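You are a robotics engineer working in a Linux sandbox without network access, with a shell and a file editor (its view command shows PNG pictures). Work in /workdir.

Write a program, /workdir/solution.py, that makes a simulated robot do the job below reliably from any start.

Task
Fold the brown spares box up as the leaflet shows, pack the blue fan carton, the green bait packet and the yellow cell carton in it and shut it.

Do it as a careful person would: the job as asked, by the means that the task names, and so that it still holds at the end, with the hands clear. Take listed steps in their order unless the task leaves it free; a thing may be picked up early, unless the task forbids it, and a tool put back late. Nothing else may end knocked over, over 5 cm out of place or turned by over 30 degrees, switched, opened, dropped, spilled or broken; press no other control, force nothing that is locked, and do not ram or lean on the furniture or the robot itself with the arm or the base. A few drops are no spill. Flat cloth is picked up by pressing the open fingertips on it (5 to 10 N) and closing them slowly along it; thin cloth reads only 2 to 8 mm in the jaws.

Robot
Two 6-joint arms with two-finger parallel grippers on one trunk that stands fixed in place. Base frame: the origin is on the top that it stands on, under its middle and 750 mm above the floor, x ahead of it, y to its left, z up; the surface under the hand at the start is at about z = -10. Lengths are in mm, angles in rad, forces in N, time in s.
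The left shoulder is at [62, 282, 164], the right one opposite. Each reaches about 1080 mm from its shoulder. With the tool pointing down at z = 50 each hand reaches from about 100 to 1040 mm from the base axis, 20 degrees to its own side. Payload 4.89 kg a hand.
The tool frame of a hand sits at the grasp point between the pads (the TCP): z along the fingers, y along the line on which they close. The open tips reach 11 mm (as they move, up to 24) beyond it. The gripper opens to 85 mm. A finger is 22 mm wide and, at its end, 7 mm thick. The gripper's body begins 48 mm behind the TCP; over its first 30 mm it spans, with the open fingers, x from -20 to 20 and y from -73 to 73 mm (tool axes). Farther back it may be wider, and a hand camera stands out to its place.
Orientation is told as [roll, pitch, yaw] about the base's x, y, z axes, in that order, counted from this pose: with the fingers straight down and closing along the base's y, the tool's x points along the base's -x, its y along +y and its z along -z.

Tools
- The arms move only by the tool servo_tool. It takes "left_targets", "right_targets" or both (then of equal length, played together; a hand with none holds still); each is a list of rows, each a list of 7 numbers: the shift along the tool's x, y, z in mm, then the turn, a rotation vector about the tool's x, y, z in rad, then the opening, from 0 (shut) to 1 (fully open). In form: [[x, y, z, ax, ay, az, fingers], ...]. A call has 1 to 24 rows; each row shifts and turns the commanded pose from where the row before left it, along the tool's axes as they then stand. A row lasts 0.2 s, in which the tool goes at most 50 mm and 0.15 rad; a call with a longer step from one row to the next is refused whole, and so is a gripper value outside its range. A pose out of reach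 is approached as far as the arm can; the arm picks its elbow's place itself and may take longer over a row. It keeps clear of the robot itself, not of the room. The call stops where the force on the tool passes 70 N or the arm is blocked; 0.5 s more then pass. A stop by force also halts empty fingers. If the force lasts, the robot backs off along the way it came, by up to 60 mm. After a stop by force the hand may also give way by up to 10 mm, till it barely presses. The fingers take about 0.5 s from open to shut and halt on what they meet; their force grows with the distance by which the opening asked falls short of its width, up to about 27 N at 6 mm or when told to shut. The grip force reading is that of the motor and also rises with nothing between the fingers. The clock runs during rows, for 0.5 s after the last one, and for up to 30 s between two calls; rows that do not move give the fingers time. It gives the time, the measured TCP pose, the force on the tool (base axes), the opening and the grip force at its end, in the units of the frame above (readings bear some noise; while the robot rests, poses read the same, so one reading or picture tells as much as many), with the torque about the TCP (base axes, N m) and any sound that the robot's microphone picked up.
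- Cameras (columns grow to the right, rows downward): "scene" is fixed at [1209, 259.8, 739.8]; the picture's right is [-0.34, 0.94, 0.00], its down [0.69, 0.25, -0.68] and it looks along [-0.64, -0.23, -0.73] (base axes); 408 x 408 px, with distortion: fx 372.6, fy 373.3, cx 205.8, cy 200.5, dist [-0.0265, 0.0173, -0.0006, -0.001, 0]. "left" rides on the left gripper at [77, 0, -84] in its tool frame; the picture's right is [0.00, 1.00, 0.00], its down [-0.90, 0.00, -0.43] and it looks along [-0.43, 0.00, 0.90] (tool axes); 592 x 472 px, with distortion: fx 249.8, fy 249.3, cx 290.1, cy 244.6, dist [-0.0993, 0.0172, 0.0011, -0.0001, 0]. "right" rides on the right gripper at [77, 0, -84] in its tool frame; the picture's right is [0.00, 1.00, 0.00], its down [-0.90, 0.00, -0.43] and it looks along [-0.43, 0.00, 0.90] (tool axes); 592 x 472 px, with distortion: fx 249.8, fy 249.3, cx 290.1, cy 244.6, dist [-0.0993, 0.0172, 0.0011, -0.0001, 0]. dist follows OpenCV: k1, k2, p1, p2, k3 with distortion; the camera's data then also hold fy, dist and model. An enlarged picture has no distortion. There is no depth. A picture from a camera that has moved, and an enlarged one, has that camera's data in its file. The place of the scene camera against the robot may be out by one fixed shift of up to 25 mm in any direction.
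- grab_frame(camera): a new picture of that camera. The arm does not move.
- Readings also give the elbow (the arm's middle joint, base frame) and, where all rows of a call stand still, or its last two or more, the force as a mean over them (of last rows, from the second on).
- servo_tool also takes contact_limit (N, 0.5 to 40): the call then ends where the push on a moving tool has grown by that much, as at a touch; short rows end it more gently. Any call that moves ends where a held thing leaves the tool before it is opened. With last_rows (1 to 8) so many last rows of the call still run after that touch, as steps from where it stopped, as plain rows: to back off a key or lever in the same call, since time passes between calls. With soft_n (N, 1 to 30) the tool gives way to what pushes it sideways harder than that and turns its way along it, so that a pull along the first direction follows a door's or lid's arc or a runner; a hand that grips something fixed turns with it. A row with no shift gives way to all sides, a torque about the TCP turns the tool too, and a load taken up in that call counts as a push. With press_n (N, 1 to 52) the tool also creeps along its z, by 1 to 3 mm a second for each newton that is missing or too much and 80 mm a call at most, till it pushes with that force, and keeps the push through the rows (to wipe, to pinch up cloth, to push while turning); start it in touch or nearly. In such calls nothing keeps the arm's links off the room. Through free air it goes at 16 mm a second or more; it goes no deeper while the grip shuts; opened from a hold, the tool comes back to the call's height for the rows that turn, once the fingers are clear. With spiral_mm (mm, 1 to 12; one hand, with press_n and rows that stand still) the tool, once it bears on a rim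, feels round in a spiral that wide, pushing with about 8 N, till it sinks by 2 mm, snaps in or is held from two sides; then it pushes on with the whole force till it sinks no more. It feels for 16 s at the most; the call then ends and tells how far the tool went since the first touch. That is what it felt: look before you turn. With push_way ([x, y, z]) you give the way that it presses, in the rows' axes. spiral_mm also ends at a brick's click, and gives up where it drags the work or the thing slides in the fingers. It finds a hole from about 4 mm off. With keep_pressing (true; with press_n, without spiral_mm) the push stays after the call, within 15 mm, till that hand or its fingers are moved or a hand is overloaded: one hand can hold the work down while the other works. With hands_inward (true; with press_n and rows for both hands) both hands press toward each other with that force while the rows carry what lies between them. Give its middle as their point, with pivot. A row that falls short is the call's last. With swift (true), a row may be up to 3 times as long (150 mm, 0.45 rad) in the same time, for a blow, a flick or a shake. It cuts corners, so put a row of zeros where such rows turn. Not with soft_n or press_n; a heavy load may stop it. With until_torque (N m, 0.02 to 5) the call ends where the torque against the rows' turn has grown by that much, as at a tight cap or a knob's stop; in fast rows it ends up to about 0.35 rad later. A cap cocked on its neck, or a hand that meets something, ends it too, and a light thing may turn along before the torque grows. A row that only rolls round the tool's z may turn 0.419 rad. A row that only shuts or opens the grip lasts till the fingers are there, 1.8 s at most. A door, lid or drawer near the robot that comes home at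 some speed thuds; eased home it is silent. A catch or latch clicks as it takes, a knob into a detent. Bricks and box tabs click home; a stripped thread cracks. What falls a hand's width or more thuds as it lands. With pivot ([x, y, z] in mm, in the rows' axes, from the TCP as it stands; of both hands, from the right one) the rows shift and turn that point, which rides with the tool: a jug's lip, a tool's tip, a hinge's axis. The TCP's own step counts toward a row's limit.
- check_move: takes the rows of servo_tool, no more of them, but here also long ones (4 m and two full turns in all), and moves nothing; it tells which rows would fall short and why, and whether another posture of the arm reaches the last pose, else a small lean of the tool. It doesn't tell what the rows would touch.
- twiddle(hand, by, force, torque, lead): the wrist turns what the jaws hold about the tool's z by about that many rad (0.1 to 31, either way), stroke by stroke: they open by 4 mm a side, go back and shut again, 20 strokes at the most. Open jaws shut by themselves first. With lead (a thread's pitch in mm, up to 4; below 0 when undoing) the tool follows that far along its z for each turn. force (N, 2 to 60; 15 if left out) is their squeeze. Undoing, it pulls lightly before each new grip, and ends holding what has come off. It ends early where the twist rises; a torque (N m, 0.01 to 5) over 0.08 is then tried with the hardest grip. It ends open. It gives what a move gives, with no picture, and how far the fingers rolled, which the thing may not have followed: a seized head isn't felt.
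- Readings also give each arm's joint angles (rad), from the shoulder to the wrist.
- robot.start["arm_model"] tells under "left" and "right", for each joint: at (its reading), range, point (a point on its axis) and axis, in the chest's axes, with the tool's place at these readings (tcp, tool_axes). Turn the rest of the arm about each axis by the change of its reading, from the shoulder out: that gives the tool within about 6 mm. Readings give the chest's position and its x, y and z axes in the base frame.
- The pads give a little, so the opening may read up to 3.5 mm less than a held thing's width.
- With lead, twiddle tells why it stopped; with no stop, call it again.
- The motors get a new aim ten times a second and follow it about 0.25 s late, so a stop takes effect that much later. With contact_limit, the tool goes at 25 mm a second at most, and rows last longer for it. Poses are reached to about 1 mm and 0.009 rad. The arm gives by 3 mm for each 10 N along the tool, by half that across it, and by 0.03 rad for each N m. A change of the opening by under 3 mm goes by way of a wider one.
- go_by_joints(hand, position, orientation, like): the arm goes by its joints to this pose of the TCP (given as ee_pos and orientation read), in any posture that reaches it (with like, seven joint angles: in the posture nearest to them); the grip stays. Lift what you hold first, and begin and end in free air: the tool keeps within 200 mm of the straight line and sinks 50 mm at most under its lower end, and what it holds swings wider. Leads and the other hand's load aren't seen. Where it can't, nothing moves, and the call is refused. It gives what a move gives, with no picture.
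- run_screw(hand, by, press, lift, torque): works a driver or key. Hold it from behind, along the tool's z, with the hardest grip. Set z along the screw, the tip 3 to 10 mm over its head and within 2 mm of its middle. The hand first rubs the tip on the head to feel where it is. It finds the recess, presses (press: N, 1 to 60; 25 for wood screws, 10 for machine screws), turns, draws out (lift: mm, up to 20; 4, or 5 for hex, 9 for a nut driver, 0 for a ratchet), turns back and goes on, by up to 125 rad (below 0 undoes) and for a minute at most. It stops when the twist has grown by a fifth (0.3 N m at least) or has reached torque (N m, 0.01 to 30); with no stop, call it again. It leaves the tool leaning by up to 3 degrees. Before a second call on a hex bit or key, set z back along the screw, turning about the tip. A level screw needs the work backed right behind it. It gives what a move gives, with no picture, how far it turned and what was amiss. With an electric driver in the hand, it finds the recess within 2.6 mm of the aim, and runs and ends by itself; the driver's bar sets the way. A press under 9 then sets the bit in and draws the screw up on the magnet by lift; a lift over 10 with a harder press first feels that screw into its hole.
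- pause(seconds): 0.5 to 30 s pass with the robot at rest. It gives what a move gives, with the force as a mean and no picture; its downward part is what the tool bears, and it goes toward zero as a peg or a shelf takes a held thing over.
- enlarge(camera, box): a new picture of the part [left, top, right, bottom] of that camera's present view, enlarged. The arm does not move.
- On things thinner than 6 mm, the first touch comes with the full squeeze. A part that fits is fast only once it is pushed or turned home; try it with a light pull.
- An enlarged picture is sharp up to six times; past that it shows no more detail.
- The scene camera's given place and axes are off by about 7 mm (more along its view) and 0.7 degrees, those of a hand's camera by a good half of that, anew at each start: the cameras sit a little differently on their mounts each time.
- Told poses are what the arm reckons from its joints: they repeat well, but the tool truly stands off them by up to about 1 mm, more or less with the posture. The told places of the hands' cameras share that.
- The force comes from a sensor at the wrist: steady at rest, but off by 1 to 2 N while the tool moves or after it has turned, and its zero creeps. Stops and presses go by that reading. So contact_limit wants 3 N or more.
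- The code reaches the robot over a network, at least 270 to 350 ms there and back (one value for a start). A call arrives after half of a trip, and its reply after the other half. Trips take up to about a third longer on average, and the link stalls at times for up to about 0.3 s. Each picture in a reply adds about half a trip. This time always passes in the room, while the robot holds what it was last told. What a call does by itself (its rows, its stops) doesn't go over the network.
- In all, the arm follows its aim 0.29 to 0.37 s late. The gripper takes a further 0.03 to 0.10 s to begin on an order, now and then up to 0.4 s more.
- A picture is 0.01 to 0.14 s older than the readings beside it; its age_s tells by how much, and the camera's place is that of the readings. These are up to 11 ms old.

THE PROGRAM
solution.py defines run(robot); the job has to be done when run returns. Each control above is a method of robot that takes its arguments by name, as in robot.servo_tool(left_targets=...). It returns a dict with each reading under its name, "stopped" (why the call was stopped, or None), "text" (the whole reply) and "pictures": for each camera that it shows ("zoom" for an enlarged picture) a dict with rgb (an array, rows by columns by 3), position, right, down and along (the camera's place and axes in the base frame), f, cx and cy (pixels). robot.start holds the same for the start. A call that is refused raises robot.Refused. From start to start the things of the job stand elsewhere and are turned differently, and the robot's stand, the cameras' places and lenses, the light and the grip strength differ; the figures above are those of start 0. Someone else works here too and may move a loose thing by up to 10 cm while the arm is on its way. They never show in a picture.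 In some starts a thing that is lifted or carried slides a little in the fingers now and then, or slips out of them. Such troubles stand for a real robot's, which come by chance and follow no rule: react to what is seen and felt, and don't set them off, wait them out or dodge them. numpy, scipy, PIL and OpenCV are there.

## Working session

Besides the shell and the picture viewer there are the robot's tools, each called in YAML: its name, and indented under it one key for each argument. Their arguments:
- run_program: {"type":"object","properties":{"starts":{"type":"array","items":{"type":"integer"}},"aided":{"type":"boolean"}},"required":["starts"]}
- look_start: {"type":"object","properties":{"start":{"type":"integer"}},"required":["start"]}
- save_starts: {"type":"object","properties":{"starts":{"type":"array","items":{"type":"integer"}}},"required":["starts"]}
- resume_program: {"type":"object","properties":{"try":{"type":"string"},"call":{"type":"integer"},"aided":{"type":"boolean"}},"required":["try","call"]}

Start 0 reads:
time: 0.0
left_ee_pos: [610.1, 293.5, 225.0]
left_orientation: [0.0, 0.0, 0.0]
left_wrist_force: [0.0, 0.0, 0.0]
left_moment: [0.0, 0.0, 0.0]
left_opening: 85.2
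left_grip_force: 0.1
left_joint angles: [-0.014, 0.175, 0.0, 1.696, 1.871, 1.571, -0.014]
left_elbow: [134.1, 414.0, 583.0]
right_ee_pos: [532.1, -175.1, 317.5]
right_orientation: [0.002, 0.0, -0.002]
right_wrist_force: [0.0, 0.0, 0.0]
right_moment: [0.0, 0.0, 0.0]
right_opening: 85.2
right_grip_force: 0.1
right_joint angles: [0.223, 0.056, 0.0, 1.588, 1.646, 1.569, 0.227]
right_elbow: [82.1, -408.0, 587.9]
chest position: [0.0, -0.1, 163.9]
chest axes: [[1.0, -0.0002, 0.0], [0.0002, 1.0, 0.0], [0.0, 0.0, 1.0]]
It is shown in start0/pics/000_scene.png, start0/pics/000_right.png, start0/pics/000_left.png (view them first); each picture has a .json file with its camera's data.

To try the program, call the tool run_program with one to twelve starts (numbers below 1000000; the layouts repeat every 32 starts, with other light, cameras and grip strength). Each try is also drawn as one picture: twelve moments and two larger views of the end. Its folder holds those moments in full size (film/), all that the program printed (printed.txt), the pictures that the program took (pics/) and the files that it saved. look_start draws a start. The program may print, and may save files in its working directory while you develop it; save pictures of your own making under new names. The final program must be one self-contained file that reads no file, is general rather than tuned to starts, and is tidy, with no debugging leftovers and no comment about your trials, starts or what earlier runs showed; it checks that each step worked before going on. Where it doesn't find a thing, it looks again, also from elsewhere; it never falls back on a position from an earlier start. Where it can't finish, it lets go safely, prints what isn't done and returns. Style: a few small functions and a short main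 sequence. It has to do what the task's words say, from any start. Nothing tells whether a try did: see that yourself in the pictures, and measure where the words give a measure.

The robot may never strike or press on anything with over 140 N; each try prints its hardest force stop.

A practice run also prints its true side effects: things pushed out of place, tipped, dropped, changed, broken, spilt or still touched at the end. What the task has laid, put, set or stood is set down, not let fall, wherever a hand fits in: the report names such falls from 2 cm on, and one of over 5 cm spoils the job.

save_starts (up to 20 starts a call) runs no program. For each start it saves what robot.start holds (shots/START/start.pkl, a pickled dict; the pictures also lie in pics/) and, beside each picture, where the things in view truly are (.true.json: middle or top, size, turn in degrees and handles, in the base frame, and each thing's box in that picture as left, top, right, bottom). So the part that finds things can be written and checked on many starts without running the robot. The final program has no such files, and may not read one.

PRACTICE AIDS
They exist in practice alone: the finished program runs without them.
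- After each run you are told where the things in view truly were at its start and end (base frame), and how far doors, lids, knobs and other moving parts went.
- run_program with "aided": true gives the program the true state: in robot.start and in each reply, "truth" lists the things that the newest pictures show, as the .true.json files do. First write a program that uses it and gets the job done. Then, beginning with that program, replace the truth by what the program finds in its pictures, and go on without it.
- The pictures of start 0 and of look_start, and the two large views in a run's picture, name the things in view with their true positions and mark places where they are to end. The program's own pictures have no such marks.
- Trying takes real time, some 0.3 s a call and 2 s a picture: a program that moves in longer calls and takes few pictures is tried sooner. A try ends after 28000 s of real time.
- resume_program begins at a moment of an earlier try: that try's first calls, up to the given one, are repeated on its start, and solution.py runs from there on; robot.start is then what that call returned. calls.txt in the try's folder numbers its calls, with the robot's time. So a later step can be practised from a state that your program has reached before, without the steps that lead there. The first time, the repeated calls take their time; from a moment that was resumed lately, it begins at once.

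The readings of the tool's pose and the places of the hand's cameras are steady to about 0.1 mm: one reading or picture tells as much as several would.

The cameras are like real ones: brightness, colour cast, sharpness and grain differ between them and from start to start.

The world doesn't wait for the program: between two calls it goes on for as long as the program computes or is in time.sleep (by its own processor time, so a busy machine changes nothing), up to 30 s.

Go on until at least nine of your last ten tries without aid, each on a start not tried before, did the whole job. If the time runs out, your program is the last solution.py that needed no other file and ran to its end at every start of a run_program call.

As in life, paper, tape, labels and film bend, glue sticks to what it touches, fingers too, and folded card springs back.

```bash
cd /workdir; ls -laR . | head -50; cat start0/pics/*.json; nproc; free -g; python3 -c "import cv2, numpy, scipy; print(cv2.__version__, numpy.__version__, scipy.__version__)"
```

```text
.:
total 16
drwxr-xr-x  4 agent agent 4096 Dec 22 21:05 .
drwxr-xr-x 22 root  root  4096 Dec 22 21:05 ..
drwxr-xr-x  2 agent agent 4096 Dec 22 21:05 pics
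drwxr-xr-x  3 agent agent 4096 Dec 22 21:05 start0

./pics:
total 8
drwxr-xr-x 2 agent agent 4096 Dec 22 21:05 .
drwxr-xr-x 4 agent agent 4096 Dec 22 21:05 ..

./start0:
total 12
drwxr-xr-x 3 agent agent 4096 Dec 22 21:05 .
drwxr-xr-x 4 agent agent 4096 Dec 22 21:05 ..
drwxr-xr-x 2 agent agent 4096 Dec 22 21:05 pics

./start0/pics:
total 1036
drwxr-xr-x 2 agent agent   4096 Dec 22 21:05 .
drwxr-xr-x 3 agent agent   4096 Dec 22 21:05 ..
-rw-r--r-- 1 agent agent    267 Jan  1  1970 000_left.json
-rw-r--r-- 1 agent agent 372911 Jan  1  1970 000_left.png
-rw-r--r-- 1 agent agent    272 Jan  1  1970 000_right.json
-rw-r--r-- 1 agent agent 373686 Jan  1  1970 000_right.png
-rw-r--r-- 1 agent agent    275 Jan  1  1970 000_scene.json
-rw-r--r-- 1 agent agent 283227 Jan  1  1970 000_scene.png
{"position": [533.6, 292.4, 309.2], "right": [0.0009, 1.0, 0.0004], "down": [0.9028, -0.001, 0.43], "along": [0.43, -0.0002, -0.9028], "f": 249.8, "cx": 290.1, "cy": 244.6, "fy": 249.3, "dist": [-0.0993, 0.0172, 0.0011, -0.0001, 0], "model": "radial", "age_s": 0.044}{"position": [455.8, -175.3, 402.3], "right": [0.0036, 1.0, 0.0018], "down": [0.9029, -0.0041, 0.4299], "along": [0.4299, 0.0001, -0.9029], "f": 249.8, "cx": 290.1, "cy": 244.6, "fy": 249.3, "dist": [-0.0993, 0.0172, 0.0011, -0.0001, 0], "model": "radial", "age_s": 0.033}{"position": [1209.0, 259.8, 739.8], "right": [-0.3374, 0.9414, 0.0], "down": [0.6859, 0.2458, -0.6849], "along": [-0.6448, -0.2311, -0.7286], "f": 372.6, "cx": 205.8, "cy": 200.5, "fy": 373.3, "dist": [-0.0265, 0.0173, -0.0006, -0.001, 0], "model": "radial", "age_s": 0.063}2
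               total        used        free      shared  buff/cache   available
Mem:               3           0           3           0           0           3
Swap:              0           0           0
4.12.0 2.3.5 1.16.1
```

View /workdir/start0/pics/000_scene.png

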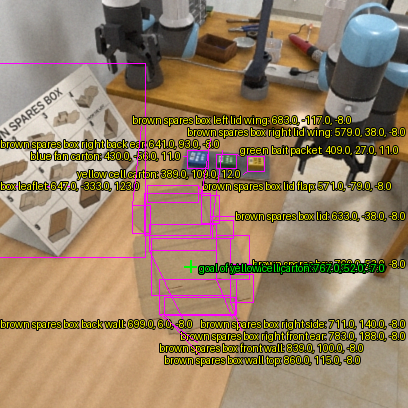

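View /workdir/start0/pics/000_right.png

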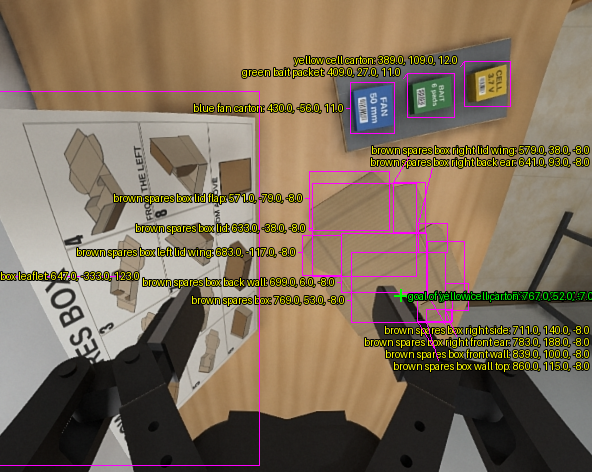

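View /workdir/start0/pics/000_left.png

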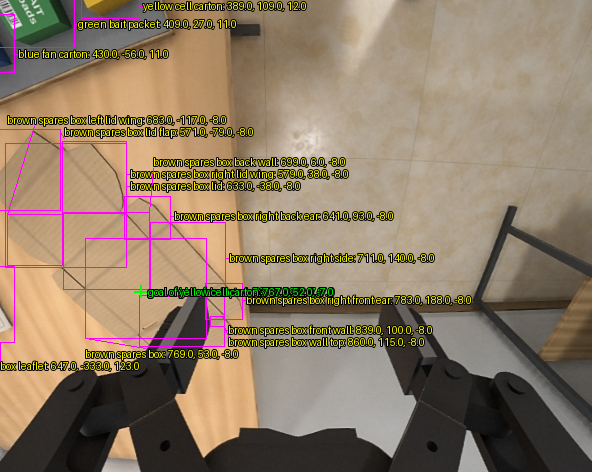

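save_starts:
  starts: [0,1,2,3,4,5,6,7,8,9,10,11,12,13,14,15]

```text
shots/0: start.pkl, pics/000_scene.true.json, pics/000_right.true.json, pics/000_left.true.json
shots/1: start.pkl, pics/000_scene.true.json, pics/000_right.true.json, pics/000_left.true.json
shots/2: start.pkl, pics/000_scene.true.json, pics/000_right.true.json, pics/000_left.true.json
shots/3: start.pkl, pics/000_scene.true.json, pics/000_right.true.json, pics/000_left.true.json
shots/4: start.pkl, pics/000_scene.true.json, pics/000_right.true.json, pics/000_left.true.json
shots/5: start.pkl, pics/000_scene.true.json, pics/000_right.true.json, pics/000_left.true.json
shots/6: start.pkl, pics/000_scene.true.json, pics/000_right.true.json, pics/000_left.true.json
shots/7: start.pkl, pics/000_scene.true.json, pics/000_right.true.json, pics/000_left.true.json
shots/8: start.pkl, pics/000_scene.true.json, pics/000_right.true.json, pics/000_left.true.json
shots/9: start.pkl, pics/000_scene.true.json, pics/000_right.true.json, pics/000_left.true.json
shots/10: start.pkl, pics/000_scene.true.json, pics/000_right.true.json, pics/000_left.true.json
shots/11: start.pkl, pics/000_scene.true.json, pics/000_right.true.json, pics/000_left.true.json
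shots/12: start.pkl, pics/000_scene.true.json, pics/000_right.true.json, pics/000_left.true.json
start 13: the simulator could not run this start; take another
shots/14: start.pkl, pics/000_scene.true.json, pics/000_right.true.json, pics/000_left.true.json
shots/15: start.pkl, pics/000_scene.true.json, pics/000_right.true.json, pics/000_left.true.json
```

```bash
cd /workdir; ls shots/0/pics; python3 -c "
import json,pickle
d=json.load(open('shots/0/pics/000_scene.true.json'))
print(type(d))
for x in (d if isinstance(d,list) else d.items()): print(x)
s=pickle.load(open('shots/0/start.pkl','rb'))
for k,v in s.items():
    if k!='pictures': print(k,':',v)
for k,v in s['pictures'].items(): print(k,{a:(b if a!='rgb' else b.shape) for a,b in v.items()})
"
```

```text
000_left.json
000_left.png
000_left.true.json
000_right.json
000_right.png
000_right.true.json
000_scene.json
000_scene.png
000_scene.true.json
<class 'dict'>
('time_s', 0.0)
('things', [{'name': 'brown spares box', 'centre': [769.0, 53.0, -8.0], 'size': [163.0, 123.0, 3.0], 'yaw': 124.0, 'tilt': 0, 'foot_top_z': [-10.0, -7.0], 'box': [151, 238, 230, 295]}, {'name': 'blue fan carton', 'centre': [430.0, -56.0, 11.0], 'size': [54.0, 54.0, 18.0], 'yaw': 11.0, 'tilt': 0, 'foot_top_z': [2.0, 20.0], 'box': [187, 150, 208, 168]}, {'name': 'brown spares box inside', 'top': [767.0, 52.0, -7.0], 'size': [136.0, 86.0], 'yaw': 124.0}, {'name': 'green bait packet', 'centre': [409.0, 27.0, 11.0], 'size': [40.0, 56.0, 17.0], 'yaw': 14.0, 'tilt': 0, 'foot_top_z': [2.0, 19.0], 'box': [216, 154, 236, 168]}, {'name': 'yellow cell carton', 'centre': [389.0, 109.0, 12.0], 'size': [38.0, 46.0, 20.0], 'yaw': 17.0, 'tilt': 0, 'foot_top_z': [2.0, 22.0], 'box': [247, 156, 264, 171]}, {'name': 'brown spares box right side', 'centre': [711.0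, 140.0, -8.0], 'moves': 'turns', 'axis': [0.83, 0.56, 0.0], 'pivot': [723.0, 121.0, -8.0], 'now': -0.0, 'shut_open': [90.0, 0.0], 'box': [216, 235, 249, 279]}, {'name': 'brown spares box right front ear', 'centre': [783.0, 188.0, -8.0], 'handles': [[804.0, 197.0, -8.0]], 'moves': 'turns', 'axis': [0.56, -0.83, 0.0], 'pivot': [759.0, 173.0, -8.0], 'now': -0.0, 'shut_open': [90.0, 0.0], 'box': [230, 274, 253, 302]}, {'name': 'brown spares box right back ear', 'centre': [641.0, 93.0, -8.0], 'handles': [[628.0, 79.0, -8.0]], 'moves': 'turns', 'axis': [-0.56, 0.83, 0.0], 'pivot': [662.0, 108.0, -8.0], 'now': 0.0, 'shut_open': [90.0, 0.0], 'box': [212, 220, 233, 238]}, {'name': 'box leaflet', 'centre': [647.0, -333.0, 123.0], 'size': [420.0, 193.0, 265.0], 'yaw': 177.0, 'tilt': 0, 'foot_top_z': [-10.0, 255.0], 'box': [-4, 63, 145, 257]}, {'name': 'brown spares box lid flap', 'centre': [571.0, -79.0, -8.0], 'handles': [[562.0, -85.0, -8.0]], 'moves': 'turns', 'axis': [-0.56, 0.83, 0.0], 'pivot': [586.0, -69.0, -8.0], 'now': 0.0, 'shut_open': [90.0, 0.0], 'box': [147, 185, 198, 202]}, {'name': 'brown spares box right lid wing', 'centre': [579.0, 38.0, -8.0], 'handles': [[563.0, 43.0, -8.0]], 'moves': 'turns', 'axis': [0.83, 0.56, 0.0], 'pivot': [590.0, 26.0, -8.0], 'now': 0.0, 'shut_open': [90.0, 0.0], 'box': [201, 195, 219, 223]}, {'name': 'brown spares box left lid wing', 'centre': [683.0, -117.0, -8.0], 'handles': [[681.0, -133.0, -8.0]], 'moves': 'turns', 'axis': [-0.83, -0.56, 0.0], 'pivot': [676.0, -102.0, -8.0], 'now': 0.0, 'shut_open': [90.0, 0.0], 'box': [132, 205, 150, 233]}, {'name': 'brown spares box lid', 'centre': [633.0, -38.0, -8.0], 'moves': 'turns', 'axis': [-0.56, 0.83, 0.0], 'pivot': [680.0, -6.0, -8.0], 'now': -0.0, 'shut_open': [90.0, 0.0], 'box': [144, 193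, 210, 235]}, {'name': 'brown spares box front wall', 'centre': [839.0, 100.0, -8.0], 'moves': 'turns', 'axis': [0.56, -0.83, 0.0], 'pivot': [820.0, 88.0, -8.0], 'now': -0.0, 'shut_open': [90.0, 0.0], 'box': [159, 279, 236, 314]}, {'name': 'brown spares box back wall', 'centre': [699.0, 6.0, -8.0], 'moves': 'turns', 'axis': [-0.56, 0.83, 0.0], 'pivot': [718.0, 19.0, -8.0], 'now': -0.0, 'shut_open': [90.0, 0.0], 'box': [149, 224, 216, 250]}, {'name': 'brown spares box wall top', 'centre': [860.0, 115.0, -8.0], 'moves': 'turns', 'axis': [0.56, -0.83, 0.0], 'pivot': [857.0, 113.0, -8.0], 'now': -0.0, 'shut_open': [90.0, 0.0], 'box': [164, 297, 235, 315]}])
stopped : None
text : time: 0.0
left_ee_pos: [610.1, 293.5, 225.0]
left_orientation: [0.0, 0.0, 0.0]
left_wrist_force: [0.0, 0.0, 0.0]
left_moment: [0.0, 0.0, 0.0]
left_opening: 85.2
left_grip_force: 0.1
left_joint angles: [-0.014, 0.175, 0.0, 1.696, 1.871, 1.571, -0.014]
left_elbow: [134.1, 414.0, 583.0]
right_ee_pos: [532.1, -175.1, 317.5]
right_orientation: [0.002, 0.0, -0.002]
right_wrist_force: [0.0, 0.0, 0.0]
right_moment: [0.0, 0.0, 0.0]
right_opening: 85.2
right_grip_force: 0.1
right_joint angles: [0.223, 0.056, 0.0, 1.588, 1.646, 1.569, 0.227]
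right_elbow: [82.1, -408.0, 587.9]
chest position: [0.0, -0.1, 163.9]
chest axes: [[1.0, -0.0002, 0.0], [0.0002, 1.0, 0.0], [0.0, 0.0, 1.0]]
time : 0.0
left_ee_pos : [610.1, 293.5, 225.0]
left_orientation : [0.0, 0.0, 0.0]
left_wrist_force : [0.0, 0.0, 0.0]
left_moment : [0.0, 0.0, 0.0]
left_opening : 85.2
left_grip_force : 0.1
left_joint angles : [-0.014, 0.175, 0.0, 1.696, 1.871, 1.571, -0.014]
left_elbow : [134.1, 414.0, 583.0]
right_ee_pos : [532.1, -175.1, 317.5]
right_orientation : [0.002, 0.0, -0.002]
right_wrist_force : [0.0, 0.0, 0.0]
right_moment : [0.0, 0.0, 0.0]
right_opening : 85.2
right_grip_force : 0.1
right_joint angles : [0.223, 0.056, 0.0, 1.588, 1.646, 1.569, 0.227]
right_elbow : [82.1, -408.0, 587.9]
chest position : [0.0, -0.1, 163.9]
chest axes : [[1.0, -0.0002, 0.0], [0.0002, 1.0, 0.0], [0.0, 0.0, 1.0]]
arm_model : {'left': {'at': [-0.01396, 0.17383, 0.0, 1.69646, 1.87082, 1.57062, -0.01396], 'range': [[-2.96706, 2.96706], [-1.65806, 1.95477], [0.0, 0.0], [0.03491, 2.86234], [-1.15192, 4.76475], [-2.96706, 2.96706], [-3.05433, 3.05433]], 'point': [[60.0, 420.0, 0.0], [61.9, 282.0, 0.0], [61.9, 282.0, 0.0], [133.6, 414.0, 418.6], [508.1, 419.3, 303.0], [509.9, 292.3, 303.0], [609.9, 293.7, 203.0]], 'axis': [[0.0, 0.0, -1.0], [-0.014, 0.9999, 0.0], [0.0, 0.0, 0.0], [-0.014, 0.9999, 0.0], [0.014, -0.9999, 0.0], [0.9999, 0.014, 0.0006], [-0.0006, 0.0002, 1.0]], 'slides': [False, False, False, False, False, False, False], 'tcp': [610.0, 293.6, 61.0], 'tool_axes': [[-1.0, -0.0001, -0.0006], [-0.0001, 1.0, -0.0002], [0.0006, -0.0002, -1.0]]}, 'right': {'at': [0.22375, 0.0562, 0.0, 1.58842, 1.64532, 1.56923, 0.22602], 'range': [[-2.96706, 2.96706], [-1.65806, 1.95477], [0.0, 0.0], [0.03491, 2.86234], [-1.15192, 4.76475], [-2.96706, 2.96706], [-3.05433, 3.05433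]], 'point': [[60.0, -420.0, 0.0], [29.4, -285.4, 0.0], [29.4, -285.4, 0.0], [81.7, -407.9, 424.4], [462.9, -321.2, 395.5], [434.7, -197.3, 395.5], [532.3, -175.0, 295.6]], 'axis': [[0.0, 0.0, 1.0], [-0.2218, 0.9751, 0.0], [0.0, 0.0, 0.0], [-0.2218, 0.9751, 0.0], [0.2218, -0.9751, 0.0], [-0.9751, -0.2218, -0.0008], [0.0004, 0.0016, -1.0]], 'slides': [False, False, False, False, False, False, False], 'tcp': [532.3, -174.7, 153.5], 'tool_axes': [[-1.0, 0.0024, -0.0004], [0.0024, 1.0, 0.0016], [0.0004, 0.0016, -1.0]]}}
scene {'position': array([1209. ,  259.8,  739.8]), 'right': array([-0.3374,  0.9414,  0.    ]), 'down': array([ 0.6859,  0.2458, -0.6849]), 'along': array([-0.6448, -0.2311, -0.7286]), 'f': 372.6, 'cx': 205.8, 'cy': 200.5, 'fy': 373.3, 'dist': array([-0.0265,  0.0173, -0.0006, -0.001 ,  0.    ]), 'model': 'radial', 'age_s': 0.063, 'rgb': (408, 408, 3)}
right {'position': array([ 455.8, -175.3,  402.3]), 'right': array([0.0036, 1.    , 0.0018]), 'down': array([ 0.9029, -0.0041,  0.4299]), 'along': array([ 4.299e-01,  1.000e-04, -9.029e-01]), 'f': 249.8, 'cx': 290.1, 'cy': 244.6, 'fy': 249.3, 'dist': array([-0.0993,  0.0172,  0.0011, -0.0001,  0.    ]), 'model': 'radial', 'age_s': 0.033, 'rgb': (472, 592, 3)}
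left {'position': array([533.6, 292.4, 309.2]), 'right': array([9.e-04, 1.e+00, 4.e-04]), 'down': array([ 0.9028, -0.001 ,  0.43  ]), 'along': array([ 4.300e-01, -2.000e-04, -9.028e-01]), 'f': 249.8, 'cx': 290.1, 'cy': 244.6, 'fy': 249.3, 'dist': array([-0.0993,  0.0172,  0.0011, -0.0001,  0.    ]), 'model': 'radial', 'age_s': 0.044, 'rgb': (472, 592, 3)}
```

save_starts:
  starts: [16,17,18,19,20,21,22,23,24,25,26,27,28,29,30,31,45]

```text
shots/16: start.pkl, pics/000_scene.true.json, pics/000_right.true.json, pics/000_left.true.json
shots/17: start.pkl, pics/000_scene.true.json, pics/000_right.true.json, pics/000_left.true.json
shots/18: start.pkl, pics/000_scene.true.json, pics/000_right.true.json, pics/000_left.true.json
shots/19: start.pkl, pics/000_scene.true.json, pics/000_right.true.json, pics/000_left.true.json
shots/20: start.pkl, pics/000_scene.true.json, pics/000_right.true.json, pics/000_left.true.json
shots/21: start.pkl, pics/000_scene.true.json, pics/000_right.true.json, pics/000_left.true.json
shots/22: start.pkl, pics/000_scene.true.json, pics/000_right.true.json, pics/000_left.true.json
shots/23: start.pkl, pics/000_scene.true.json, pics/000_right.true.json, pics/000_left.true.json
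shots/24: start.pkl, pics/000_scene.true.json, pics/000_right.true.json, pics/000_left.true.json
shots/25: start.pkl, pics/000_scene.true.json, pics/000_right.true.json, pics/000_left.true.json
shots/26: start.pkl, pics/000_scene.true.json, pics/000_right.true.json, pics/000_left.true.json
shots/27: start.pkl, pics/000_scene.true.json, pics/000_right.true.json, pics/000_left.true.json
shots/28: start.pkl, pics/000_scene.true.json, pics/000_right.true.json, pics/000_left.true.json
shots/29: start.pkl, pics/000_scene.true.json, pics/000_right.true.json, pics/000_left.true.json
shots/30: start.pkl, pics/000_scene.true.json, pics/000_right.true.json, pics/000_left.true.json
shots/31: start.pkl, pics/000_scene.true.json, pics/000_right.true.json, pics/000_left.true.json
shots/45: start.pkl, pics/000_scene.true.json, pics/000_right.true.json, pics/000_left.true.json
```

```bash
cd /workdir; mkdir -p view; cat > tab.py <<'E'
import json,pickle,glob,os
import numpy as np
from PIL import Image
ids=sorted(int(x) for x in os.listdir('shots'))
for i in ids:
    th={}
    for c in ['scene','right','left']:
        p=f'shots/{i}/pics/000_{c}.true.json'
        if not os.path.exists(p): continue
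        for t in json.load(open(p))['things']: th[t['name']]=t
    if not th: continue
    s=pickle.load(open(f'shots/{i}/start.pkl','rb'))
    print(i,'L',s['left_ee_pos'],'R',s['right_ee_pos'],'cam',s['pictures']['scene']['position'],s['pictures']['scene']['rgb'].shape,s['pictures']['left']['rgb'].shape,s['pictures']['left']['f'])
    for n,t in th.items():
        if 'size' in t and 'centre' in t: print('    ',n,t['centre'],t['size'],t['yaw'])
E
python3 tab.py
python3 -c "
from PIL import Image
import os
ids=[i for i in sorted(int(x) for x in os.listdir('shots')) if os.path.exists(f'shots/{i}/pics/000_scene.png')]
for k in range(2):
    W=Image.new('RGB',(408*4,408*4))
    for j,i in enumerate(ids[16*k:16*k+16]):
        W.paste(Image.open(f'shots/{i}/pics/000_scene.png').resize((408,408)),(408*(j%4),408*(j//4)))
    W.save(f'view/scenes{k}.png')
"
```

```text
0 L [610.1, 293.5, 225.0] R [532.1, -175.1, 317.5] cam [1209.   259.8  739.8] (408, 408, 3) (472, 592, 3) 249.8
     brown spares box [769.0, 53.0, -8.0] [163.0, 123.0, 3.0] 124.0
     blue fan carton [430.0, -56.0, 11.0] [54.0, 54.0, 18.0] 11.0
     green bait packet [409.0, 27.0, 11.0] [40.0, 56.0, 17.0] 14.0
     yellow cell carton [389.0, 109.0, 12.0] [38.0, 46.0, 20.0] 17.0
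     box leaflet [647.0, -333.0, 123.0] [420.0, 193.0, 265.0] 177.0
1 L [641.0, 359.3, 247.4] R [591.5, -176.1, 267.9] cam [1175.4   11.8  861.5] (408, 408, 3) (472, 592, 3) 249.8
     brown spares box [773.0, 38.0, -8.0] [163.0, 123.0, 3.0] -112.0
     blue fan carton [290.0, -6.0, 11.0] [54.0, 54.0, 18.0] -65.0
     green bait packet [365.0, 35.0, 11.0] [40.0, 56.0, 17.0] -62.0
     yellow cell carton [440.0, 75.0, 12.0] [38.0, 46.0, 20.0] -58.0
     box leaflet [746.0, -364.0, 123.0] [420.0, 193.0, 265.0] 160.0
     narrow parts board [365.0, 35.0, -4.0] [110.0, 260.0, 12.0] -62.0
2 L [495.2, 263.7, 278.4] R [511.3, -230.3, 267.1] cam [1152.4  326.1  755.4] (408, 408, 3) (472, 592, 3) 249.8
     brown spares box [644.0, -81.0, -8.0] [163.0, 123.0, 3.0] -94.0
     blue fan carton [436.0, 56.0, 11.0] [54.0, 54.0, 18.0] 58.0
     green bait packet [362.0, 96.0, 11.0] [40.0, 56.0, 17.0] 62.0
     yellow cell carton [287.0, 137.0, 12.0] [38.0, 46.0, 20.0] 65.0
     box leaflet [683.0, -329.0, 123.0] [420.0, 193.0, 265.0] 176.0
     narrow parts board [362.0, 96.0, -4.0] [110.0, 260.0, 12.0] 62.0
3 L [540.4, 247.7, 268.5] R [595.7, -258.2, 242.6] cam [1128.3  367.2  769.6] (408, 408, 3) (472, 592, 3) 249.8
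     brown spares box [811.0, 56.0, -8.0] [163.0, 123.0, 3.0] -172.0
     blue fan carton [309.0, 42.0, 11.0] [54.0, 54.0, 18.0] -141.0
     green bait packet [366.0, -21.0, 11.0] [40.0, 56.0, 17.0] -137.0
     yellow cell carton [424.0, -83.0, 12.0] [38.0, 46.0, 20.0] -134.0
     box leaflet [782.0, -357.0, 123.0] [420.0, 193.0, 265.0] -168.0
4 L [573.8, 313.3, 332.2] R [637.2, -280.4, 259.2] cam [1196.2  310.2  678.1] (408, 408, 3) (472, 592, 3) 249.8
     brown spares box [792.0, 39.0, -8.0] [163.0, 123.0, 3.0] 38.0
     blue fan carton [444.0, 2.0, 11.0] [54.0, 54.0, 18.0] 86.0
     green bait packet [359.0, 4.0, 11.0] [40.0, 56.0, 17.0] 89.0
     yellow cell carton [274.0, 5.0, 12.0] [38.0, 46.0, 20.0] 92.0
     box leaflet [646.0, -302.0, 123.0] [420.0, 193.0, 265.0] 162.0
5 L [526.7, 192.2, 267.6] R [558.7, -272.6, 332.7] cam [1151.8  307.3  765.5] (408, 408, 3) (472, 592, 3) 249.8
     brown spares box [719.0, 1.0, -8.0] [163.0, 123.0, 3.0] -62.0
     blue fan carton [427.0, -90.0, 11.0] [54.0, 54.0, 18.0] 45.0
     green bait packet [363.0, -34.0, 11.0] [40.0, 56.0, 17.0] 49.0
     yellow cell carton [299.0, 22.0, 12.0] [38.0, 46.0, 20.0] 52.0
     box leaflet [665.0, -329.0, 123.0] [420.0, 193.0, 265.0] -179.0
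     narrow parts board [363.0, -34.0, -4.0] [110.0, 260.0, 12.0] 49.0
6 L [494.9, 265.0, 276.1] R [531.7, -178.2, 315.6] cam [ 638.2  272.7 1031.5] (408, 408, 3) (472, 592, 3) 249.8
     brown spares box [675.0, -28.0, -8.0] [163.0, 123.0, 3.0] -125.0
     blue fan carton [423.0, -9.0, 11.0] [54.0, 54.0, 18.0] 41.0
     green bait packet [364.0, 51.0, 11.0] [40.0, 56.0, 17.0] 45.0
     yellow cell carton [304.0, 112.0, 12.0] [38.0, 46.0, 20.0] 48.0
     box leaflet [762.0, -347.0, 123.0] [420.0, 193.0, 265.0] 159.0
     narrow parts board [364.0, 51.0, -4.0] [110.0, 260.0, 12.0] 45.0
7 L [512.4, 227.5, 225.2] R [635.9, -314.6, 256.0] cam [1241.1  202.3  681.9] (408, 408, 3) (472, 592, 3) 249.8
     brown spares box [696.0, 4.0, -8.0] [163.0, 123.0, 3.0] -107.0
     blue fan carton [424.0, 36.0, 11.0] [54.0, 54.0, 18.0] 137.0
     green bait packet [369.0, -29.0, 11.0] [40.0, 56.0, 17.0] 140.0
     yellow cell carton [314.0, -94.0, 12.0] [38.0, 46.0, 20.0] 143.0
     box leaflet [793.0, -291.0, 123.0] [420.0, 193.0, 265.0] 170.0
     narrow parts board [369.0, -29.0, -4.0] [110.0, 260.0, 12.0] 140.0
8 L [529.2, 186.4, 322.9] R [533.7, -172.6, 330.1] cam [1178.4  541.8  602.8] (408, 408, 3) (472, 592, 3) 249.8
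     brown spares box [839.0, -50.0, -8.0] [163.0, 123.0, 3.0] 29.0
     blue fan carton [384.0, 54.0, 11.0] [54.0, 54.0, 18.0] -89.0
     green bait packet [468.0, 60.0, 11.0] [40.0, 56.0, 17.0] -86.0
     yellow cell carton [553.0, 66.0, 12.0] [38.0, 46.0, 20.0] -82.0
     narrow parts board [468.0, 60.0, -4.0] [110.0, 260.0, 12.0] -86.0
     box leaflet [781.0, -366.0, 123.0] [420.0, 193.0, 265.0] -162.0
9 L [574.4, 231.6, 316.5] R [627.0, -400.7, 281.5] cam [1039.3  238.1  876.3] (408, 408, 3) (472, 592, 3) 249.8
     brown spares box [821.0, -67.0, -8.0] [163.0, 123.0, 3.0] 87.0
     blue fan carton [465.0, 0.0, 11.0] [54.0, 54.0, 18.0] 101.0
     green bait packet [382.0, -22.0, 11.0] [40.0, 56.0, 17.0] 105.0
     yellow cell carton [300.0, -44.0, 12.0] [38.0, 46.0, 20.0] 108.0
     box leaflet [804.0, -300.0, 123.0] [420.0, 193.0, 265.0] -175.0
10 L [637.3, 293.2, 314.9] R [525.7, -196.5, 311.9] cam [1248.3  373.   612.1] (408, 408, 3) (472, 592, 3) 249.8
     brown spares box [747.0, 51.0, -8.0] [163.0, 123.0, 3.0] -95.0
     blue fan carton [427.0, -75.0, 11.0] [54.0, 54.0, 18.0] -35.0
     green bait packet [472.0, -2.0, 11.0] [40.0, 56.0, 17.0] -31.0
     yellow cell carton [516.0, 71.0, 12.0] [38.0, 46.0, 20.0] -28.0
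     box leaflet [720.0, -331.0, 123.0] [420.0, 193.0, 265.0] 168.0
     narrow parts board [472.0, -2.0, -4.0] [110.0, 260.0, 12.0] -31.0
11 L [517.4, 217.2, 264.4] R [558.2, -298.0, 284.5] cam [964.6 339.2 853.4] (408, 408, 3) (472, 592, 3) 249.8
     brown spares box [738.0, 49.0, -8.0] [163.0, 123.0, 3.0] 121.0
     blue fan carton [417.0, 53.0, 11.0] [54.0, 54.0, 18.0] 160.0
     green bait packet [393.0, -28.0, 11.0] [40.0, 56.0, 17.0] 163.0
     yellow cell carton [369.0, -110.0, 12.0] [38.0, 46.0, 20.0] 167.0
     box leaflet [848.0, -272.0, 123.0] [420.0, 193.0, 265.0] -162.0
     narrow parts board [393.0, -28.0, -4.0] [110.0, 260.0, 12.0] 163.0
12 L [606.9, 288.8, 285.9] R [544.6, -135.2, 286.6] cam [1001.7  324.1  843.8] (408, 408, 3) (472, 592, 3) 249.8
     brown spares box [794.0, 37.0, -8.0] [163.0, 123.0, 3.0] 88.0
     blue fan carton [313.0, -1.0, 11.0] [54.0, 54.0, 18.0] -60.0
     green bait packet [384.0, 46.0, 11.0] [40.0, 56.0, 17.0] -57.0
     yellow cell carton [456.0, 92.0, 12.0] [38.0, 46.0, 20.0] -54.0
     narrow parts board [384.0, 46.0, -4.0] [110.0, 260.0, 12.0] -57.0
     box leaflet [840.0, -264.0, 123.0] [420.0, 193.0, 265.0] -159.0
14 L [528.0, 189.9, 309.4] R [571.0, -241.4, 323.4] cam [1079.3  259.5  838.7] (408, 408, 3) (472, 592, 3) 249.8
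     brown spares box [740.0, 50.0, -8.0] [163.0, 123.0, 3.0] -108.0
     blue fan carton [326.0, -105.0, 11.0] [54.0, 54.0, 18.0] -58.0
     green bait packet [395.0, -56.0, 11.0] [40.0, 56.0, 17.0] -55.0
     yellow cell carton [465.0, -7.0, 12.0] [38.0, 46.0, 20.0] -52.0
     box leaflet [706.0, -330.0, 123.0] [420.0, 193.0, 265.0] 171.0
     narrow parts board [395.0, -56.0, -4.0] [110.0, 260.0, 12.0] -55.0
15 L [546.2, 127.9, 252.4] R [528.3, -298.9, 291.4] cam [1181.6  233.6  707.7] (408, 408, 3) (472, 592, 3) 249.8
     brown spares box [780.0, 47.0, -8.0] [163.0, 123.0, 3.0] 121.0
     blue fan carton [337.0, -105.0, 11.0] [54.0, 54.0, 18.0] -112.0
     green bait packet [418.0, -132.0, 11.0] [40.0, 56.0, 17.0] -109.0
     yellow cell carton [499.0, -159.0, 12.0] [38.0, 46.0, 20.0] -105.0
     box leaflet [701.0, -366.0, 123.0] [420.0, 193.0, 265.0] 173.0
     narrow parts board [418.0, -132.0, -4.0] [110.0, 260.0, 12.0] -109.0
16 L [606.7, 203.2, 236.0] R [575.8, -294.0, 290.1] cam [1067.2  185.7  797.3] (408, 408, 3) (472, 592, 3) 249.8
     brown spares box [631.0, -118.0, -8.0] [163.0, 123.0, 3.0] -84.0
     blue fan carton [278.0, -32.0, 11.0] [54.0, 54.0, 18.0] -76.0
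     green bait packet [359.0, -7.0, 11.0] [40.0, 56.0, 17.0] -73.0
     yellow cell carton [440.0, 18.0, 12.0] [38.0, 46.0, 20.0] -69.0
     box leaflet [740.0, -359.0, 123.0] [420.0, 193.0, 265.0] -169.0
17 L [597.7, 329.7, 294.2] R [537.8, -159.8, 324.2] cam [1014.5  217.8  761.7] (408, 408, 3) (472, 592, 3) 249.8
     brown spares box [696.0, 58.0, -8.0] [163.0, 123.0, 3.0] 23.0
     blue fan carton [469.0, -35.0, 11.0] [54.0, 54.0, 18.0] 89.0
     green bait packet [384.0, -39.0, 11.0] [40.0, 56.0, 17.0] 93.0
     yellow cell carton [300.0, -43.0, 12.0] [38.0, 46.0, 20.0] 96.0
     box leaflet [641.0, -366.0, 123.0] [420.0, 193.0, 265.0] -168.0
     narrow parts board [384.0, -39.0, -4.0] [110.0, 260.0, 12.0] 93.0
18 L [664.7, 309.8, 246.6] R [643.6, -267.1, 271.0] cam [1198.3  453.4  679.2] (408, 408, 3) (472, 592, 3) 249.8
     brown spares box [798.0, 29.0, -8.0] [163.0, 123.0, 3.0] -151.0
     blue fan carton [473.0, 50.0, 11.0] [54.0, 54.0, 18.0] 168.0
     green bait packet [460.0, -34.0, 11.0] [40.0, 56.0, 17.0] 171.0
     yellow cell carton [446.0, -118.0, 12.0] [38.0, 46.0, 20.0] 174.0
     box leaflet [634.0, -366.0, 123.0] [420.0, 193.0, 265.0] 179.0
19 L [642.6, 237.2, 281.0] R [617.7, -320.2, 226.1] cam [-29.3 102.8 771.8] (408, 408, 3) (472, 592, 3) 249.8
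     brown spares box [726.0, -6.0, -8.0] [163.0, 123.0, 3.0] -102.0
     blue fan carton [398.0, -107.0, 11.0] [54.0, 54.0, 18.0] 12.0
     green bait packet [376.0, -25.0, 11.0] [40.0, 56.0, 17.0] 15.0
     yellow cell carton [354.0, 57.0, 12.0] [38.0, 46.0, 20.0] 18.0
     box leaflet [690.0, -352.0, 123.0] [420.0, 193.0, 265.0] -160.0
20 L [660.0, 258.5, 256.4] R [543.7, -140.9, 323.5] cam [1141.7  203.1  820.2] (408, 408, 3) (472, 592, 3) 249.8
     brown spares box [850.0, 48.0, -8.0] [163.0, 123.0, 3.0] 134.0
     blue fan carton [441.0, 65.0, 11.0] [54.0, 54.0, 18.0] 111.0
     green bait packet [363.0, 30.0, 11.0] [40.0, 56.0, 17.0] 115.0
     yellow cell carton [286.0, -5.0, 12.0] [38.0, 46.0, 20.0] 118.0
     box leaflet [688.0, -312.0, 123.0] [420.0, 193.0, 265.0] 175.0
21 L [560.7, 219.1, 241.1] R [566.3, -215.3, 307.5] cam [1253.1  425.4  689.5] (408, 408, 3) (472, 592, 3) 249.8
     brown spares box [775.0, 29.0, -8.0] [163.0, 123.0, 3.0] -122.0
     blue fan carton [555.0, 61.0, 11.0] [54.0, 54.0, 18.0] 88.0
     green bait packet [470.0, 59.0, 11.0] [40.0, 56.0, 17.0] 92.0
     yellow cell carton [385.0, 56.0, 12.0] [38.0, 46.0, 20.0] 95.0
     box leaflet [654.0, -268.0, 123.0] [420.0, 193.0, 265.0] 179.0
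     narrow parts board [470.0, 59.0, -4.0] [110.0, 260.0, 12.0] 92.0
22 L [571.1, 278.6, 322.1] R [541.4, -146.7, 296.7] cam [1192.3  261.7  822.2] (408, 408, 3) (472, 592, 3) 249.8
     brown spares box [738.0, 60.0, -8.0] [163.0, 123.0, 3.0] -76.0
     blue fan carton [457.0, -56.0, 11.0] [54.0, 54.0, 18.0] 8.0
     green bait packet [439.0, 27.0, 11.0] [40.0, 56.0, 17.0] 12.0
     yellow cell carton [422.0, 111.0, 12.0] [38.0, 46.0, 20.0] 15.0
     narrow parts board [439.0, 27.0, -4.0] [110.0, 260.0, 12.0] 12.0
     box leaflet [817.0, -343.0, 123.0] [420.0, 193.0, 265.0] 178.0
23 L [638.2, 270.5, 299.1] R [520.5, -209.5, 296.0] cam [1256.2  306.2  665.1] (408, 408, 3) (472, 592, 3) 249.8
     brown spares box [801.0, 47.0, -8.0] [163.0, 123.0, 3.0] 61.0
     blue fan carton [451.0, -34.0, 11.0] [54.0, 54.0, 18.0] 155.0
     green bait packet [420.0, -114.0, 11.0] [40.0, 56.0, 17.0] 159.0
     yellow cell carton [390.0, -193.0, 12.0] [38.0, 46.0, 20.0] 162.0
     narrow parts board [420.0, -114.0, -4.0] [110.0, 260.0, 12.0] 159.0
     box leaflet [779.0, -310.0, 123.0] [420.0, 193.0, 265.0] 179.0
24 L [656.8, 251.7, 242.6] R [484.2, -283.9, 255.8] cam [1171.2  362.8  673.1] (408, 408, 3) (472, 592, 3) 249.8
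     brown spares box [690.0, -40.0, -8.0] [163.0, 123.0, 3.0] 113.0
     blue fan carton [407.0, 68.0, 11.0] [54.0, 54.0, 18.0] 149.0
     green bait packet [367.0, -7.0, 11.0] [40.0, 56.0, 17.0] 152.0
     yellow cell carton [328.0, -83.0, 12.0] [38.0, 46.0, 20.0] 155.0
     box leaflet [787.0, -330.0, 123.0] [420.0, 193.0, 265.0] -175.0
25 L [559.9, 229.2, 315.1] R [509.6, -234.8, 257.4] cam [1236.3  421.1 1154.7] (408, 408, 3) (472, 592, 3) 249.8
     brown spares box [703.0, 31.0, -8.0] [163.0, 123.0, 3.0] -90.0
     blue fan carton [313.0, -34.0, 11.0] [54.0, 54.0, 18.0] -82.0
     green bait packet [397.0, -18.0, 11.0] [40.0, 56.0, 17.0] -79.0
     yellow cell carton [480.0, -2.0, 12.0] [38.0, 46.0, 20.0] -76.0
     narrow parts board [397.0, -18.0, -4.0] [110.0, 260.0, 12.0] -79.0
     box leaflet [864.0, -276.0, 123.0] [420.0, 193.0, 265.0] 174.0
26 L [549.1, 224.5, 274.3] R [551.1, -224.0, 237.7] cam [1132.8  166.   737.3] (408, 408, 3) (472, 592, 3) 249.8
     brown spares box [728.0, 6.0, -8.0] [163.0, 123.0, 3.0] 117.0
     blue fan carton [267.0, 10.0, 11.0] [54.0, 54.0, 18.0] -107.0
     green bait packet [349.0, -10.0, 11.0] [40.0, 56.0, 17.0] -104.0
     yellow cell carton [432.0, -31.0, 12.0] [38.0, 46.0, 20.0] -100.0
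     box leaflet [669.0, -350.0, 123.0] [420.0, 193.0, 265.0] 165.0
27 L [642.8, 290.2, 263.5] R [530.9, -180.4, 270.7] cam [1070.9  357.3  817.6] (408, 408, 3) (472, 592, 3) 249.8
     brown spares box [765.0, 71.0, -8.0] [163.0, 123.0, 3.0] -118.0
     blue fan carton [482.0, 20.0, 11.0] [54.0, 54.0, 18.0] 179.0
     green bait packet [486.0, -65.0, 11.0] [40.0, 56.0, 17.0] -177.0
     yellow cell carton [490.0, -150.0, 12.0] [38.0, 46.0, 20.0] -174.0
     narrow parts board [486.0, -65.0, -4.0] [110.0, 260.0, 12.0] -177.0
     box leaflet [812.0, -302.0, 123.0] [420.0, 193.0, 265.0] -172.0
28 L [520.6, 209.8, 240.6] R [629.6, -174.6, 251.8] cam [938.7 592.1 639.2] (408, 408, 3) (472, 592, 3) 249.8
     brown spares box [765.0, 37.0, -8.0] [163.0, 123.0, 3.0] 171.0
     blue fan carton [306.0, 3.0, 11.0] [54.0, 54.0, 18.0] -84.0
     green bait packet [390.0, 17.0, 11.0] [40.0, 56.0, 17.0] -81.0
     yellow cell carton [474.0, 31.0, 12.0] [38.0, 46.0, 20.0] -77.0
     box leaflet [726.0, -358.0, 123.0] [420.0, 193.0, 265.0] -164.0
     narrow parts board [390.0, 17.0, -4.0] [110.0, 260.0, 12.0] -81.0
29 L [556.3, 230.3, 284.8] R [513.4, -225.8, 226.8] cam [1246.3  141.2  848.2] (408, 408, 3) (472, 592, 3) 249.8
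     brown spares box [783.0, 5.0, -8.0] [163.0, 123.0, 3.0] -94.0
     blue fan carton [461.0, 164.0, 11.0] [54.0, 54.0, 18.0] -177.0
     green bait packet [470.0, 79.0, 11.0] [40.0, 56.0, 17.0] -174.0
     yellow cell carton [479.0, -5.0, 12.0] [38.0, 46.0, 20.0] -170.0
     narrow parts board [470.0, 79.0, -4.0] [110.0, 260.0, 12.0] -174.0
     box leaflet [801.0, -329.0, 123.0] [420.0, 193.0, 265.0] 161.0
30 L [519.1, 311.4, 298.7] R [648.9, -275.6, 285.1] cam [1152.7  430.1  758.8] (408, 408, 3) (472, 592, 3) 249.8
     brown spares box [750.0, -50.0, -8.0] [163.0, 123.0, 3.0] -17.0
     blue fan carton [437.0, 0.0, 11.0] [54.0, 54.0, 18.0] 1.0
     green bait packet [431.0, 85.0, 11.0] [40.0, 56.0, 17.0] 4.0
     yellow cell carton [425.0, 170.0, 12.0] [38.0, 46.0, 20.0] 8.0
     box leaflet [697.0, -368.0, 123.0] [420.0, 193.0, 265.0] -169.0
     narrow parts board [431.0, 85.0, -4.0] [110.0, 260.0, 12.0] 4.0
31 L [665.9, 263.2, 229.9] R [560.2, -221.0, 329.8] cam [1117.4  252.1  771.8] (408, 408, 3) (472, 592, 3) 249.8
     brown spares box [796.0, 11.0, -8.0] [163.0, 123.0, 3.0] 85.0
     blue fan carton [403.0, -12.0, 11.0] [54.0, 54.0, 18.0] 138.0
     green bait packet [349.0, -78.0, 11.0] [40.0, 56.0, 17.0] 141.0
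     yellow cell carton [296.0, -144.0, 12.0] [38.0, 46.0, 20.0] 145.0
     box leaflet [726.0, -260.0, 123.0] [420.0, 193.0, 265.0] 169.0
45 L [683.7, 213.8, 231.4] R [579.4, -279.5, 242.3] cam [1079.1  253.   819. ] (408, 408, 3) (472, 592, 3) 249.8
     brown spares box [740.0, 63.0, -8.0] [163.0, 123.0, 3.0] -81.0
     blue fan carton [395.0, -109.0, 11.0] [54.0, 54.0, 18.0] -108.0
     green bait packet [477.0, -130.0, 11.0] [40.0, 56.0, 17.0] -104.0
     yellow cell carton [560.0, -151.0, 12.0] [38.0, 46.0, 20.0] -101.0
     box leaflet [695.0, -344.0, 123.0] [420.0, 193.0, 265.0] 177.0
     narrow parts board [477.0, -130.0, -4.0] [110.0, 260.0, 12.0] -104.0
```

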